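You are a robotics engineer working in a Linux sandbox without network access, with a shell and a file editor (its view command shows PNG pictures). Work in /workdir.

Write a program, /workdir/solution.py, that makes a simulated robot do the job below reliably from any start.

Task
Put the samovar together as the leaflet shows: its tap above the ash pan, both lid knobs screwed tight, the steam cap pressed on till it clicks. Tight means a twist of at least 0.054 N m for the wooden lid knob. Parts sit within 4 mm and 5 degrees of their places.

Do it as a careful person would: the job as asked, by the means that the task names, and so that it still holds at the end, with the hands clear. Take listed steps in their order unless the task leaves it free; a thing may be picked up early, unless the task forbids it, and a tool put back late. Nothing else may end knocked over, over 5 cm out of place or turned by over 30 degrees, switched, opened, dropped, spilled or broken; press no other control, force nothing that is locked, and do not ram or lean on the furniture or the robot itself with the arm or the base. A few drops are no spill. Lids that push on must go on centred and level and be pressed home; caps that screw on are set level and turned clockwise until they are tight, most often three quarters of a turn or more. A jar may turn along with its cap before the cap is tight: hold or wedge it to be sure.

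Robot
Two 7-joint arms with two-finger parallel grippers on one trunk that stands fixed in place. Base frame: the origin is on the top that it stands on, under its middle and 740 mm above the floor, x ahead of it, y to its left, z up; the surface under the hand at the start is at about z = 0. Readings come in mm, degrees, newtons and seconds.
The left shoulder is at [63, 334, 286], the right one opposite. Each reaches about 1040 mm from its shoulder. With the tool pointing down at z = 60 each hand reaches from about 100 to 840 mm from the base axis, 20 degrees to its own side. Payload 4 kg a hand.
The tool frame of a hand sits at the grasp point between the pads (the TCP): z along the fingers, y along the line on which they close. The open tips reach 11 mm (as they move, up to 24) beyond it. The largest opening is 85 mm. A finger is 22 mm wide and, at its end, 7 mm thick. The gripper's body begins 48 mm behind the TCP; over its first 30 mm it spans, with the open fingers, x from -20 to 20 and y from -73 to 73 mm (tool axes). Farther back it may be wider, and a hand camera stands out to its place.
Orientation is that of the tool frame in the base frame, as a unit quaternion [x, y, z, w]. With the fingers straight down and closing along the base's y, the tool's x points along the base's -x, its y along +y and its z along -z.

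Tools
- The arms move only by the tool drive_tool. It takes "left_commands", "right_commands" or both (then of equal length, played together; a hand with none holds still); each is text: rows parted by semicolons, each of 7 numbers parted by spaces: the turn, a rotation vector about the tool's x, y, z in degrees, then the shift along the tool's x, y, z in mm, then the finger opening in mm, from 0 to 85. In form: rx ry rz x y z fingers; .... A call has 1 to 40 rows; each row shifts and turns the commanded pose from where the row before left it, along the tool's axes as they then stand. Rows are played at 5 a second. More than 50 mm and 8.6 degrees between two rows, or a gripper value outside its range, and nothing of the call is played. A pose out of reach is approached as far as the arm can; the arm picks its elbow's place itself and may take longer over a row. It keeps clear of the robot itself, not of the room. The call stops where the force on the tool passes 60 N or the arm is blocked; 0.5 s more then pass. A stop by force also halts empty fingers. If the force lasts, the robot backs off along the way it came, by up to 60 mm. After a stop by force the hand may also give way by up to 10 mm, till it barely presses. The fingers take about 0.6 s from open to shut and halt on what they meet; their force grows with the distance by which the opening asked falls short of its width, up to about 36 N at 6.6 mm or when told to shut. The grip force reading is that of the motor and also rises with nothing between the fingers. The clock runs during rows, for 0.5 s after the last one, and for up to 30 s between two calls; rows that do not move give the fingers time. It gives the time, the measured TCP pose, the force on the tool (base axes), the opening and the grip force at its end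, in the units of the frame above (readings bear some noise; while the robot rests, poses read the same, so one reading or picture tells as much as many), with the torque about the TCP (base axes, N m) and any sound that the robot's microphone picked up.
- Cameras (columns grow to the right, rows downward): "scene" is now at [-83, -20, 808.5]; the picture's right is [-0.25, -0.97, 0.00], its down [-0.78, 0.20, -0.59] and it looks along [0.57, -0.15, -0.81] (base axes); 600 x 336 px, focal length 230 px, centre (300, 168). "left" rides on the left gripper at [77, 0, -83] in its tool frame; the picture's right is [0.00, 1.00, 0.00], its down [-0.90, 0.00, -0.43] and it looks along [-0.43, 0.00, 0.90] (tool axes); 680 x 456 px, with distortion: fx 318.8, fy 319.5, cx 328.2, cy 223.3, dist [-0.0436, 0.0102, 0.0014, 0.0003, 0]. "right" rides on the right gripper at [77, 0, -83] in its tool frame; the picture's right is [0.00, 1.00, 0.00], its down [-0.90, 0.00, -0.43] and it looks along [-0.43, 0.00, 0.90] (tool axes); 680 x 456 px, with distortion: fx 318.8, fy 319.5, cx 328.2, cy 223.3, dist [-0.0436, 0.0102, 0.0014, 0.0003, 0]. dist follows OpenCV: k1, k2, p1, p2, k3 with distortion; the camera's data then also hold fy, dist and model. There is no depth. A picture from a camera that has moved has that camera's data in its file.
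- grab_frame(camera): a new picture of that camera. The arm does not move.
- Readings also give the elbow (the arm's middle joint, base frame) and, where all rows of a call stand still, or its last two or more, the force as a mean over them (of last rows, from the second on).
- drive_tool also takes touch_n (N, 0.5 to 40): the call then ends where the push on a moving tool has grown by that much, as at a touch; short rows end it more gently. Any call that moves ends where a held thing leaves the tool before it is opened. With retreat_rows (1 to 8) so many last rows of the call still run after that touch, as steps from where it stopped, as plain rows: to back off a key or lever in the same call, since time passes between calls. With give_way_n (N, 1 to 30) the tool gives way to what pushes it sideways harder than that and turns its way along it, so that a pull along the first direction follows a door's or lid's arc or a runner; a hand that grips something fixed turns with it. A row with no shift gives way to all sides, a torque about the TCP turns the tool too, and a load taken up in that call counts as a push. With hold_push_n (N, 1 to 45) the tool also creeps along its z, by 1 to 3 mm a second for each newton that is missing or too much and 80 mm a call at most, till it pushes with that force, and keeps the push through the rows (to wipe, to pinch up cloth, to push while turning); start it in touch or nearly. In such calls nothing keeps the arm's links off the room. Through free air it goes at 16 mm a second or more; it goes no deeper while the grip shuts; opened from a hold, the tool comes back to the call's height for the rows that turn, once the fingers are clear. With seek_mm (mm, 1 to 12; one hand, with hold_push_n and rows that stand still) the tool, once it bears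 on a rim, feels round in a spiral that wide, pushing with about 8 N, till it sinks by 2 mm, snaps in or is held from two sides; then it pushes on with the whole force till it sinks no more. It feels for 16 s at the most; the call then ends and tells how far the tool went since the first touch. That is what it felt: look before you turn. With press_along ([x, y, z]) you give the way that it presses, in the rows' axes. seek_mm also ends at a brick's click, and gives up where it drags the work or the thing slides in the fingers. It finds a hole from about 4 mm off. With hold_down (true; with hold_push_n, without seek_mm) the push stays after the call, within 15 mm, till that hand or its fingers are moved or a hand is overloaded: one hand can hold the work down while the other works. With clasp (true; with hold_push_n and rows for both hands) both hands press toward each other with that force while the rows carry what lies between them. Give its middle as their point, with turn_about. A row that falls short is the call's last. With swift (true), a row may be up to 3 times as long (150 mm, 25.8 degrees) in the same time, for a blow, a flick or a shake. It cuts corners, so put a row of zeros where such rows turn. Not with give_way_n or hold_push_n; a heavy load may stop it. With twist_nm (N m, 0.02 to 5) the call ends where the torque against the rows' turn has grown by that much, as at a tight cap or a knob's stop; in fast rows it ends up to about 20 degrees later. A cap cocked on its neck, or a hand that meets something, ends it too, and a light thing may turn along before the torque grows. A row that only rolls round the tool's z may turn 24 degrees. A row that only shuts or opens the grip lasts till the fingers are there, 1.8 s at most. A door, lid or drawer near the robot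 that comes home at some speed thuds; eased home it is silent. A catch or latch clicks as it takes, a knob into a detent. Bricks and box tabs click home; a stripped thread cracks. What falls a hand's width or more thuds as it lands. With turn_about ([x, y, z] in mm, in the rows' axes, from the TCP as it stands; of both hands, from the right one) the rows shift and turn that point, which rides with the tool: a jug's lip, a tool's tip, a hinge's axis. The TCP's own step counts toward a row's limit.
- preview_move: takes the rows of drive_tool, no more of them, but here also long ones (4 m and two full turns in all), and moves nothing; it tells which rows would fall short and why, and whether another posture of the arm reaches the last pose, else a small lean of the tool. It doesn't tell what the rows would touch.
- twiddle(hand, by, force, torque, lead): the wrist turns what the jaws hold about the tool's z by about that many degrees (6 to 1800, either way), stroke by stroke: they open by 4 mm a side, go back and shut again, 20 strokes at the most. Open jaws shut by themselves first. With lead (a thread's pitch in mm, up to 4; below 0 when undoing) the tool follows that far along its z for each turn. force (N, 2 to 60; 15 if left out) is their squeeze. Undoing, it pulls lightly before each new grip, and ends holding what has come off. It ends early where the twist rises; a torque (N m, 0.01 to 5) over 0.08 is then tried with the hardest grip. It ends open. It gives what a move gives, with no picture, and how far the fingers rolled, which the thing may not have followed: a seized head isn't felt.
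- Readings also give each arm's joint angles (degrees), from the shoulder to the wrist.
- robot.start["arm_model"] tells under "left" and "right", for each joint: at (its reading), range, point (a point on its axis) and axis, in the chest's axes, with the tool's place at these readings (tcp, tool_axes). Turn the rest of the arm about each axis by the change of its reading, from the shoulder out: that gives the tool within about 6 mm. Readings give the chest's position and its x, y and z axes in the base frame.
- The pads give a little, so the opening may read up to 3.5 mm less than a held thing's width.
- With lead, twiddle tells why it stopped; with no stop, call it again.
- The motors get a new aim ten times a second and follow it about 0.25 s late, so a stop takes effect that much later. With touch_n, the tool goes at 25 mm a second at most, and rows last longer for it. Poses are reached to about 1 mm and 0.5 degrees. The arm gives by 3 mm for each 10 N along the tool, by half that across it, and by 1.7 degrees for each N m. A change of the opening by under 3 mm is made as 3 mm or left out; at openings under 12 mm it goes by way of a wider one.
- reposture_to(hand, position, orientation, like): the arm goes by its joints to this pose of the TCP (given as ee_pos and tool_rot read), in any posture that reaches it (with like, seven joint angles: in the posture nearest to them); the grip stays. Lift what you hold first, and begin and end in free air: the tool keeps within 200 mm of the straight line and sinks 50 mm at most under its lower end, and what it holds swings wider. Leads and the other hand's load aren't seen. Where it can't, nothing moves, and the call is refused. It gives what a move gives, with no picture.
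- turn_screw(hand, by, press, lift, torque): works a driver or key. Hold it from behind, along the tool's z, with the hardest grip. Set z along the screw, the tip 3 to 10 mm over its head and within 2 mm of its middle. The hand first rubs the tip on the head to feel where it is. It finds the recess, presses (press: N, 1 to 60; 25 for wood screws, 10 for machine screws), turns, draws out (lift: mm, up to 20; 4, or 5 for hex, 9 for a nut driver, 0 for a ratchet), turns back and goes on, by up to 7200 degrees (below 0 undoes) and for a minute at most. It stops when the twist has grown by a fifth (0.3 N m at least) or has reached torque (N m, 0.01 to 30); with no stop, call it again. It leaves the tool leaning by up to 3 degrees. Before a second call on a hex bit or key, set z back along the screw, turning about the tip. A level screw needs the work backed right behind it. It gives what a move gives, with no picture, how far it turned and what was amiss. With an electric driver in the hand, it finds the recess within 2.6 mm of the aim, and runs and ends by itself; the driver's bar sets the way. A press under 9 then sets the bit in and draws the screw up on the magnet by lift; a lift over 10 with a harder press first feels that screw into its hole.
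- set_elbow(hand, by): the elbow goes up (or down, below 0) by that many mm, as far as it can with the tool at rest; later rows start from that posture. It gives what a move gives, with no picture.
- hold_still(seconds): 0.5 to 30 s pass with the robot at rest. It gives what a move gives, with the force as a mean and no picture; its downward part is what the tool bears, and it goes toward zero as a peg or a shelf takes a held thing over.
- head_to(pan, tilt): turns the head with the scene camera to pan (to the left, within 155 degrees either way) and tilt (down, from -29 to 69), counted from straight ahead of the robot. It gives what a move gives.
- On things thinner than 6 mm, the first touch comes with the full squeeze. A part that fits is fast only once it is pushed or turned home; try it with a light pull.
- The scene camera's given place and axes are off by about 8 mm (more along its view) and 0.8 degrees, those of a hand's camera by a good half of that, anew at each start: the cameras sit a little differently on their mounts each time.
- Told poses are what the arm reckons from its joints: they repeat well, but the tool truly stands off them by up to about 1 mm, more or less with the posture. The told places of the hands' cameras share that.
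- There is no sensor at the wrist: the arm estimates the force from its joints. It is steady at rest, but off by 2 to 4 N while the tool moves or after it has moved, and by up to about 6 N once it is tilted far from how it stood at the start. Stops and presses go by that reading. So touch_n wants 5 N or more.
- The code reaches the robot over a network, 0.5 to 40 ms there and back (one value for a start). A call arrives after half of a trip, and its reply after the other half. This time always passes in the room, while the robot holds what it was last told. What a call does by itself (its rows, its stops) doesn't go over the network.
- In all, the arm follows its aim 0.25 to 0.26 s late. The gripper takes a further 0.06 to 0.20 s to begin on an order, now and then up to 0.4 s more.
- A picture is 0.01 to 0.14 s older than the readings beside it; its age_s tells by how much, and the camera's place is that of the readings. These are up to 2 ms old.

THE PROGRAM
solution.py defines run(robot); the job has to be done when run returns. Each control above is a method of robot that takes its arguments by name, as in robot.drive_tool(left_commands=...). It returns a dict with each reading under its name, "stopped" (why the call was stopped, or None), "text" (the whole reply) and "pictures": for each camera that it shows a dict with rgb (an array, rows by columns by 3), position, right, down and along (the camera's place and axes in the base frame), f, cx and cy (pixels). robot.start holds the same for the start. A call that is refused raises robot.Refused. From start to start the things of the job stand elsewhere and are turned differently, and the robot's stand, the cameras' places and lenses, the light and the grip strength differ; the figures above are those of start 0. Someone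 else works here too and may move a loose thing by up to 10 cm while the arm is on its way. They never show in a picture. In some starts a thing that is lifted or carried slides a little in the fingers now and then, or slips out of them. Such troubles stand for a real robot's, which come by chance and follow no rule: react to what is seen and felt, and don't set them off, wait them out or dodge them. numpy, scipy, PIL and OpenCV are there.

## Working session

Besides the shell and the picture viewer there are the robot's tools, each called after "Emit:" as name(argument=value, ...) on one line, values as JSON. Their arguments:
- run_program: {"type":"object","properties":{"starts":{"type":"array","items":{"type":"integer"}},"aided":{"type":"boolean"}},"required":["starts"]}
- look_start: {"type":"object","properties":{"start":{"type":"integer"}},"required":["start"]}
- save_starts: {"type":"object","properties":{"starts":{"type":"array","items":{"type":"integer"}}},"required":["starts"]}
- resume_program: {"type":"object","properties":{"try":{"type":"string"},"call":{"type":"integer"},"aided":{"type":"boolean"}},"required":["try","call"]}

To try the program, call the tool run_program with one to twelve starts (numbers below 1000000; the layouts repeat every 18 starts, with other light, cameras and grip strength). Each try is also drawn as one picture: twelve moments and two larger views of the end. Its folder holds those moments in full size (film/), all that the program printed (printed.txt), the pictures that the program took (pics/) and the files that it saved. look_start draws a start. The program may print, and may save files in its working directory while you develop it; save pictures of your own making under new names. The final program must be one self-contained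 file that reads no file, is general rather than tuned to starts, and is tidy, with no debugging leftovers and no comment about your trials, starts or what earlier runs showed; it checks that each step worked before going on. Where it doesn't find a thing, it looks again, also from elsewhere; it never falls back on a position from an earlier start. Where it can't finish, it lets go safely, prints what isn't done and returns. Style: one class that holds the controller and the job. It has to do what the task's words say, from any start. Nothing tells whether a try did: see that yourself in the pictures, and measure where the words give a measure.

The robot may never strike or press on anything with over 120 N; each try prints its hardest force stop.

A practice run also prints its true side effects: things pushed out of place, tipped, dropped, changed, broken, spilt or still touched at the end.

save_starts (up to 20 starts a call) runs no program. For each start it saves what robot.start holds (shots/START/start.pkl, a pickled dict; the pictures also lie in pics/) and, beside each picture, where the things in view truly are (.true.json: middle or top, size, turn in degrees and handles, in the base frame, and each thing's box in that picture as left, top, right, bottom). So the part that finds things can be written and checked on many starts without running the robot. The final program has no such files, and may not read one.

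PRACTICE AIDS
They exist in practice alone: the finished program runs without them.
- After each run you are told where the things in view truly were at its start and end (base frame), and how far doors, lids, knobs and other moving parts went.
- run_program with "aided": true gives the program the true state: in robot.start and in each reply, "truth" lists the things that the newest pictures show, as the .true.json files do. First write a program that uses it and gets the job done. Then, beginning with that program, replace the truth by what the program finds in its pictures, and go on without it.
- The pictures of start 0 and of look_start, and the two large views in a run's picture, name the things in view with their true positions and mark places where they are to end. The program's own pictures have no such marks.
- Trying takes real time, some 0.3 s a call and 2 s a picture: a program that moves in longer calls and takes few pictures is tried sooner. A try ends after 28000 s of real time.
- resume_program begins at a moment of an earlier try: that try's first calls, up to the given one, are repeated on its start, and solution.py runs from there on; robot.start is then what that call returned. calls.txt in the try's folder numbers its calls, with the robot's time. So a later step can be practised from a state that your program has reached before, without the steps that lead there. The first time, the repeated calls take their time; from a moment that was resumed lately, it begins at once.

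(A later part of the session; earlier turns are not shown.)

```bash
cd /workdir && cat src/f_job.py dev.py build.py
```

```text
# ---------------------------------------------------------------- the controller and the job

STANDING = np.array([5, 5, 1, 0, 0, 5])
SEATED = np.array([3, 3, 3, 2, 2, 4])
PECKS = [np.zeros(2)] + [radius * np.array([np.cos(angle), np.sin(angle)]) for radius, count in ((1, 5), (2, 9))
                         for angle in np.arange(count) * 4 * np.pi / count]


class Setback(Exception):
    """Something went wrong that another attempt may mend."""


class SamovarAssembler:
    def __init__(self, robot):
        self.robot, self.state = robot, robot.start
        self.opening = dict.fromkeys(HANDS, 85.0)
        self.mounts = {hand: Record(change=np.zeros(6)) for hand in HANDS}
        kinds = {'foot': 'foot', 'leaflet': 'leaflet', **{s.name: s.kind for s in STEPS}}
        self.parts = {name: Record(name=name, kind=kind, body=body_of(kind), pose=None, seated=name == 'foot')
                      for name, kind in kinds.items()}
        self.aim = {hand: self.tool(hand) for hand in HANDS}
        self.held = None
        self.stack_views = []

    # ------------------------------------------------------------ moving

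    def tool(self, hand):
        pose = frame(self.state[hand + '_ee_pos'])
        pose[:3, :3] = Rotation.from_quat(self.state[hand + '_tool_rot']).as_matrix()
        return pose

    def drive(self, hand, steps, **options):
        """Play steps, each a pose relative to the one before; tells whether the call was stopped."""
        rows = [' '.join('%.3f' % v for v in [*turn_of(s), *s[:3, 3], self.opening[hand]]) for s in steps]
        self.state = self.robot.drive_tool(**{hand + '_commands': ';'.join(rows)}, **options)
        aim = reduce(np.matmul, steps, self.aim[hand])
        astray = self.state['stopped'] or np.linalg.norm((aim - self.tool(hand))[:3, 3]) > 3
        self.aim[hand] = self.tool(hand) if astray else aim
        return self.state['stopped']

    def glide(self, hand, goal, pace=25.0, **options):
        """Move straight to a pose nearby, by so many mm a row; tells whether the call was stopped."""
        change = inverse(self.aim[hand]) @ goal
        shift, turn = change[:3, 3], turn_of(change)
        count = int(np.clip(np.ceil(max(np.linalg.norm(shift) / pace, np.linalg.norm(turn) / 7)), 1, 39))
        poses = [frame(shift * share, turn * share) for share in np.linspace(0, 1, count + 1)]
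        return self.drive(hand, [inverse(a) @ b for a, b in zip(poses, poses[1:])] + [np.eye(4)], **options)

    def jaws(self, hand, opening):
        self.opening[hand] = opening
        self.drive(hand, [np.eye(4)])
        return self.state[hand + '_width']

    def obstacles(self, *ignored):
        """A search tree of points on the things around, and on the robot's posts."""
        posts = [lathe([(0, 0), (radius, 0), (radius, height), (0, height)], (x, y, 0)).rows[::12, :3] for
                 x, y, radius, height in ((0, 0, 45, 130), (-110, 0, 30, 800), (60, 330, 55, 220), (60, -330, 55, 220))]
        things = [carry(p.pose, p.body.rough if p.name == 'leaflet' else p.body.skin) for p in self.parts.values()
                  if p.pose is not None and not any(p is other for other in (*ignored, self.held and self.held.part))]
        return cKDTree(np.vstack(posts + things))

    def room_at(self, hand, angles, obstacles):
        """How much room the arm, its hand and their load have at these angles, up to 40 mm."""
        pose, links = arm_at(hand, angles)
        points = hand_body(round(self.state[hand + '_width'])).rough
        if self.held and self.held.hand == hand:
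            points = np.vstack([points, carry(self.held.pose, self.held.part.body.rough)])
        points = carry(pose, points)
        return min(40, points[:, 2].min() - 8, obstacles.query(points, distance_upper_bound=40)[0].min(),
                   obstacles.query(links[4:], distance_upper_bound=105)[0].min() - 65)

    def travel(self, hand, goal):
        """Go to a pose by the joints, by way of higher postures where things are in the way."""
        here, (there, margin) = np.array(self.state[hand + '_joint angles']), joint_angles(hand, goal)
        if margin < 1:
            raise Setback('a pose is out of reach')
        obstacles = self.obstacles()
        needed = min(28, 0.7 * self.room_at(hand, here, obstacles), 0.7 * self.room_at(hand, there, obstacles))
        ups, downs = higher_postures(hand, here), higher_postures(hand, there)

        @lru_cache(maxsize=None)
        def is_clear(a, b):
            between = np.linspace(a, b, int(np.abs(np.subtract(a, b)) @ [4, 4, 3, 3, 2, 2, 1] / 6) + 2)
            return all(self.room_at(hand, angles, obstacles) >= needed for angles in between)

        ways = ([*ups[:up + 1], *between, *downs[down::-1]]
                for up, down in sorted(product(range(len(ups)), range(len(downs))), key=sum)
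                for between in wrist_first_or_last(ups[up], downs[down]))
        way = next((way for way in ways if all(is_clear(a, b) for a, b in zip(way, way[1:]))), None)
        if way is None:
            raise Setback('there is no clear way')
        for before, angles in zip(way, way[1:]):
            if before[:6] == angles[:6]:
                self.roll(hand, angles[6] - before[6])
                continue
            pose = goal if angles is way[-1] else arm_at(hand, angles)[0]
            self.state = self.robot.reposture_to(hand=hand, position=pose[:3, 3].tolist(), like=list(angles),
                                                 orientation=Rotation.from_matrix(pose[:3, :3]).as_quat().tolist())
            self.aim[hand] = self.tool(hand) if self.state['stopped'] else pose
            if self.state['stopped']:
                raise Setback('the arm was stopped: ' + self.state['stopped'])

    def roll(self, hand, angle):
        """Turn the last joint by an angle."""
        count = int(abs(angle) // (12 if self.held else 23)) + 1
        if self.drive(hand, [frame(turn=UP * angle * SENSE[hand][6] / count)] * count + [np.eye(4)]):
            raise Setback('the wrist was stopped')

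    def park(self, hand):
        goal = pointing_down((300, 540 * np.sign(SHOULDER[hand][1]), 380), 180)
        if np.linalg.norm(self.tool(hand)[:3, 3] - goal[:3, 3]) > 20:
            self.travel(hand, goal)

    def make_way_for(self, hand):
        self.park(HANDS[hand == HANDS[0]])

    # ------------------------------------------------------------ seeing

    def look(self, hand):
        change, tool = self.mounts[hand].change, self.tool(hand)
        picture = {**self.robot.grab_frame(camera=hand)['pictures'][hand], 'position': carry(tool, CAMERA)}
        view = make_view(picture, frame(change[:3], change[3:]))
        view.hand, view.tool = hand, tool
        view.screens = [(hand_body(round(self.state[hand + '_width'])), view.tool)]
        if self.held and self.held.hand == hand:
            self.held.part.pose = view.tool @ self.held.pose
        return view

    def scenery(self, *ignored):
        return [(p.body, p.pose) for p in self.parts.values()
                if p.pose is not None and p.name != 'leaflet' and not any(p is other for other in ignored)]

    def look_around(self, hand, part, yaws, lean=-5):
        """Views of a part from close by, from about these sides."""
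        top = carry(part.pose, part.body.rough)[:, 2].max()
        point = np.r_[part.pose[:2, 3], max(top - 25, (top + part.pose[2, 3]) / 2)]
        obstacles, views = self.obstacles(), []
        for yaw in yaws:
            for distance, turn, more in product((175, 215, 270), (0, 25, -25, 50, -50), (0, -15, 15, -30)):
                pose = looking_at(point, distance + 0.4 * np.ptp(part.body.rough[:, 0]), yaw + turn, lean + more)
                angles, margin = joint_angles(hand, pose)
                if margin > 3 and self.room_at(hand, angles, obstacles) > 30:
                    self.travel(hand, pose)
                    self.drive(hand, [np.eye(4)])
                    views.append(self.look(hand))
                    break
        return views

    def measure(self, part, views, leeway=STANDING, reach=4.5):
        """Fit a part's pose to the views, starting from where it is thought to be."""
        others = self.scenery(part)
        pose, _ = best_shift(views, part.body, part.pose, reach, others)
        found = fit([track(part.body, pose, leeway)], views, others, (2, 1.5, 1, 1, 0.8, 0.8))
        part.pose = found.pose
        return found

    def calibrate(self, hand, views):
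        """Find how the camera sits on the hand, from views of the parts from several sides."""
        self.make_way_for(hand)
        views = views + self.look_around(hand, self.parts['foot'], (45, 135, 225, 315), -15)
        parts = [p for p in self.parts.values() if p.pose is not None and p.name != 'leaflet']
        tracks = [track(p.body, p.pose, STANDING) for p in parts]
        fit(tracks, views, scales=(18, 8, 4, 2, 1.5, 1, 1, 0.8), mount=self.mounts[hand])
        for part, found in zip(parts, tracks):
            part.pose = found.pose
        return tracks

    # ------------------------------------------------------------ choosing grips

    def goal_of(self, step):
        base, yaw = self.parts[step.base].pose, yaw_of(self.parts['foot'].pose)
        return upright(carry(upright(base[:3, 3], yaw_of(base)), step.seat[:3, 3]), yaw)

    def cost_at(self, hand, pose, opening, obstacles, rise):
        """How awkward it is to stand at the pose and rise from it; infinite where that cannot be done."""
        reached = [joint_angles(hand, raised(pose, height)) for height in (0, rise)]
        margin = min(margin for _, margin in reached)
        if margin < 4 or np.abs(reached[0][0] - reached[1][0]).max() > 60:
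            return np.inf
        links = arm_at(hand, reached[0][0])[1][4:]
        points = carry(pose, hand_body(round(opening)).skin[::3])
        room = min(15, points[:, 2].min() - 5, obstacles.query(links)[0].min() - 75,
                   *[obstacles.query(points + UP * height, distance_upper_bound=15)[0].min() for height in (0, 20, 40)])
        return np.inf if room < 3.5 else 40 / room + 40 / min(margin, 25)

    def plan(self, step, goal, rise, hands=HANDS):
        """The hand, grip and turn of the goal with which the part is best taken from where it is to the goal."""
        part = self.parts[step.name]
        obstacles, costs = self.obstacles(part), {}

        def cost(hand, pose, opening, height):
            key = (hand, *np.round(pose[:3] * [10, 10, 10, 1]).ravel())
            if key not in costs:
                costs[key] = self.cost_at(hand, pose, opening, obstacles, height)
            return costs[key]

        best = Record(cost=np.inf)
        for grip, hand in product(sorted(step.grips, key=lambda g: abs(g.lean)), hands):
            total = abs(grip.lean) / 4 + 2 * HANDS.index(hand)
            if total + 8 >= best.cost:
                continue
            total += cost(hand, part.pose @ grip.pose, grip.opening, 55)
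            for spin in step.spins if total + 4 < best.cost else ():
                spun = goal @ upright((0, 0, 0), spin)
                whole = total + cost(hand, spun @ grip.pose, min(grip.opening, grip.width + 8), rise)
                if whole < best.cost:
                    best = Record(cost=whole, hand=hand, grip=grip, spin=spin)
        return best if best.cost < np.inf else None

    def rise_over_stack(self, goal):
        top = max(carry(p.pose, p.body.rough)[:, 2].max() for p in self.parts.values() if p.seated)
        return top + 22 - goal[2, 3]

    # ------------------------------------------------------------ taking and placing

    def heading(self, hand, pose=None):
        """The tool's yaw, counted so that a plain difference is what the wrist has to turn."""
        pose = self.tool(hand) if pose is None else pose
        bearing = np.degrees(np.arctan2(*(pose[:3, 3] - SHOULDER[hand])[1::-1]))
        return bearing + (yaw_of(pose @ frame(turn=(0, 180, 0))) - bearing) % 360

    def other_side(self, hand, pose, toward):
        """A yaw a good quarter turn from the pose's, on the side of another yaw if the wrist allows."""
        yaw = self.heading(hand, pose)
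        bearing = np.degrees(np.arctan2(*(pose[:3, 3] - SHOULDER[hand])[1::-1]))
        return min((yaw - 100, yaw + 100), key=lambda side: abs(side - toward) + 999 * (abs(side - bearing - 180) > 165))

    def take(self, step, hand, grip):
        part = self.parts[step.name]
        views = self.look_around(hand, part, [self.other_side(hand, part.pose @ grip.pose, self.heading(hand))])
        self.measure(part, views, STANDING * [1, 1, 0.3, 1, 1, 1])
        top = carry(part.pose, part.body.rough)[:, 2].max()
        above = top + 45 - (part.pose @ grip.pose)[2, 3]
        self.travel(hand, raised(part.pose @ grip.pose, above))
        self.drive(hand, [np.eye(4)])
        views.append(self.look(hand))
        found = self.measure(part, views)
        self.note('take', part, found)
        self.opening[hand] = grip.opening
        self.glide(hand, raised(part.pose @ grip.pose, above - 15), 4)
        if self.glide(hand, part.pose @ grip.pose, 5, touch_n=8):
            raise Setback('the fingers met something')
        width = self.jaws(hand, 0)
        view = self.look(hand)
        found = fit([track(part.body, part.pose, [1, 2, 0.2, 1, 0.3, 2], view.tool)], [view], self.scenery(part),
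                    (2, 1.5, 1, 1, 0.8))
        self.note('grip %.1f' % width, part, found)
        self.held = Record(part=part, hand=hand, grip=grip, pose=inverse(view.tool) @ found.pose, width=width)
        self.check_load(view)
        self.glide(hand, raised(self.aim[hand], 55), 8)

    def check_load(self, view):
        held = self.held
        found = fit([track(held.part.body, view.tool @ held.pose, [3, 0.5, 3, 1, 4, 1], view.tool)], [view], (),
                    (2, 1.5, 1, 1, 0.8))
        self.note('load %.1f' % self.state[held.hand + '_width'], held.part, found)

    def bring(self, step, spin):
        hand = self.held.hand
        goal = self.goal_of(step)
        way = goal[:3, :3] @ step.way
        end = goal @ upright((0, 0, 0), spin) @ inverse(self.held.pose)
        front = moved(end, -way * (step.depth + 5) + UP * (way[2] == 0))
        self.travel(hand, raised(moved(end, (front - end)[:3, 3] * [1, 1, 0]), self.rise_over_stack(goal)))
        if self.aim[hand][2, 3] > front[2, 3] + 25:
            self.glide(hand, raised(front, 15), 12)
        self.glide(hand, front, 5, touch_n=8)
        self.check_load(self.look(hand))
        return end, way

    def insert(self, step, hand, end, way):
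        level = way[2] == 0
        for offset in PECKS:
            aside = np.cross(way, UP) * offset[0] + UP * (0.9 + offset[1] / 2) if level else np.r_[offset, 0]
            self.glide(hand, moved(end, aside - way * (step.depth + 2.5)), 4)
            self.glide(hand, moved(end, aside + way * (0.5 if level else 4)), 1.5, touch_n=5)
            short = (end - self.tool(hand))[:3, 3] @ way
            self.note('insert', self.held.part, short=(self.tool(hand) - end)[:3, 3])
            if short < min(step.depth / 2, 4.5):
                return
            self.glide(hand, moved(self.aim[hand], -way * (step.depth + 2.5 - short)), 4)
        raise Setback('it does not go in')

    def let_go(self, step):
        hand, part, grip = self.held.hand, self.held.part, self.held.grip
        part.pose = self.tool(hand) @ self.held.pose
        self.jaws(hand, min(grip.opening, grip.width + 8))
        self.held = None
        self.withdraw(hand, part)

    def withdraw(self, hand, part):
        top = max(carry(p.pose, p.body.rough)[:, 2].max() for p in (part, *self.stack()))
        self.glide(hand, raised(self.aim[hand], max(top + 50 - self.aim[hand][2, 3], 40)), 10)
        self.jaws(hand, 85)

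    def stack(self):
        return [part for part in self.parts.values() if part.seated]

    def assemble(self, step):
        part, base = self.parts[step.name], self.parts[step.base]
        goal = self.goal_of(step)
        plan = self.plan(step, goal, self.rise_over_stack(goal))
        hand = plan.hand
        self.make_way_for(hand)
        if not self.stack_views or self.stack_views[0].hand != hand:
            self.stack_views = self.look_around(hand, base, (130, 230))
        self.note('base', base, self.measure(base, self.stack_views, STANDING if base.name == 'foot' else SEATED))
        self.take(step, hand, plan.grip)
        self.seat(step, hand, *self.bring(step, plan.spin))
        self.stack_views = [self.look(hand)]
        self.stack_views += self.look_around(hand, part, [self.other_side(hand, self.tool(hand), 180)])
        self.note('seated', part, self.measure(part, self.stack_views, SEATED))
        part.seated = True

    def seat(self, step, hand, end, way):
        self.insert(step, hand, end, way)
        self.let_go(step)


def run(robot):
    SamovarAssembler(robot).run()


# ================================================================ practice only
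import pickle, base64, time
np.set_printoptions(precision=1, suppress=True, linewidth=200)
TRUE = {'samovar foot': 'foot', 'fire grate': 'grate', 'samovar boiler': 'boiler', 'flue pipe': 'flue pipe', 'boiler lid': 'lid',
        'teapot crown': 'crown', 'porcelain teapot': 'teapot', 'tea strainer': 'strainer', 'teapot lid': 'teapot lid', 'ash pan': 'ash pan',
        'tap plug': 'tap plug', 'wooden lid knob': 'knob', 'steam cap': 'steam cap', 'samovar leaflet': 'leaflet'}
OFFSET = {'boiler': (0, -27.7), 'teapot': (-1.7, 0)}
def true_pose(t):
    kind = TRUE[t['name']]
    return upright([*t['centre'][:2], t['foot_top_z'][0]], t['yaw']) @ frame([*-np.array(OFFSET.get(kind, (0, 0))), 0])
class Spy:
    def __init__(s, robot, n=0): s.r, s.n, s.start, s.Refused, s.truth, s.log = robot, n, robot.start, robot.Refused, [], []; s.wall = {}; s.cpu = []; s.c0 = time.process_time()
    def __getattr__(s, k):
        def call(**kw):
            s.n += 1; t0 = time.time(); s.cpu.append(time.process_time() - s.c0)
            try: r = getattr(s.r, k)(**kw)
            except s.Refused as e:
                print('REFUSED', s.n, k, str(e)[:150]); raise
            s.wall[k] = s.wall.get(k, 0) + time.time() - t0; s.c0 = time.process_time()
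            if r.get('truth'): s.truth = r['truth']
            s.log.append('%d %s %s -> %s' % (s.n, k, str(kw)[:260], r['text'][:1600] if k != 'grab_frame' else ''))
            return r
        return call
class Dev(SamovarAssembler):
    loud = True
    def __init__(s, robot):
        super().__init__(Spy(robot)); s.shots = []; s.lines = []
    def say(s, *a):
        line = ' '.join(str(x) for x in (s.robot.n, *a)); s.lines.append(line)
        if s.loud: print(line)
    def note(s, what, part, found=None, **more):
        out = [what, part.name]
        if found is not None:
            out += ['%.2f/%d' % (found.score, found.seen), found.change]
            ts = [t for t in s.robot.truth if TRUE.get(t['name']) == part.kind]
            if ts:
                t = min(ts, key=lambda t: np.linalg.norm(true_pose(t)[:3, 3] - found.pose[:3, 3])); T = true_pose(t)
                out += ['err', (found.pose - T)[:3, 3], '%.1f' % wrap(yaw_of(found.pose) - t['yaw']), 'tilt', t['tilt']]
        for k, v in more.items(): out += [k, v]
        if found is None and s.held: out += ['F', s.state[s.held.hand + '_ft_force'], str(s.state['stopped'])[:30]]
        s.say(*out)
    def look(s, hand):
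        v = super().look(hand); v.n = s.robot.n
        s.shots.append(dict(n=s.robot.n, hand=hand, tool=v.tool, w=s.state[hand + '_width'], mount=s.mounts[hand].change.copy(), truth=s.robot.truth,
                            poses={k: p.pose for k, p in s.parts.items()}, held=s.held and s.held.part.name))
        return v
    def from_truth(s, truth):
        knobs = sorted([t for t in truth if t['name'] == 'wooden lid knob'], key=lambda t: t['centre'][1])
        for t in truth:
            k = TRUE.get(t['name'])
            if k and k != 'knob': s.parts[k].pose = true_pose(t)
        if len(knobs) == 2:
            for k, t in zip(('left knob', 'right knob'), knobs): s.parts[k].pose = true_pose(t)
    def mark(s):
        pickle.dump(dict(n=s.robot.n, aim=s.aim, opening=s.opening, mounts={h: m.change for h, m in s.mounts.items()},
                         parts={k: {a: b for a, b in vars(p).items() if a != 'body'} for k, p in s.parts.items()},
                         held=s.held and dict(vars(s.held), part=s.held.part.name)), open('state%03d.pkl' % s.robot.n, 'wb'))
    def restore(s):
        d = pickle.loads(base64.b64decode(STATE)); s.robot.n = d['n']; s.opening = d['opening']
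        for h, m in d['mounts'].items(): s.mounts[h].change = m
        for k, p in d['parts'].items(): vars(s.parts[k]).update(p)
        s.held = d['held'] and Record(**dict(d['held'], part=s.parts[d['held']['part']]))
        s.state = s.robot.r.start; s.aim = d.get('aim', s.aim)
    def finish(s):
        s.say('wall', {k: round(v) for k, v in s.robot.wall.items()}, 'cpu', round(sum(s.robot.cpu)), 'at', time.strftime('%H:%M:%S'))
        pickle.dump(s.shots, open('shots.pkl', 'wb')); open('log.txt', 'w').write('\n'.join(s.robot.log)); open('lines.txt', 'w').write('\n'.join(s.lines))
def run(robot):
    d = Dev(robot)
    try:
        if STATE: d.restore()
        experiment(d)
    except Exception:
        import traceback; print(traceback.format_exc()[-900:])
    finally: d.finish()
"""build.py [experiment.py [state.pkl]] : no arguments makes the final file"""
import sys,glob,base64
s=''.join(open(f).read() for f in sorted(glob.glob('src/*.py')))
if len(sys.argv)>1:
    s+=open('dev.py').read()+'\nSTATE = %r\n'%(base64.b64encode(open(sys.argv[2],'rb').read()).decode() if len(sys.argv)>2 else '')+open(sys.argv[1]).read()
compile(s,'solution.py','exec'); open('solution.py','w').write(s); print(len(s.splitlines()),'lines')
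```

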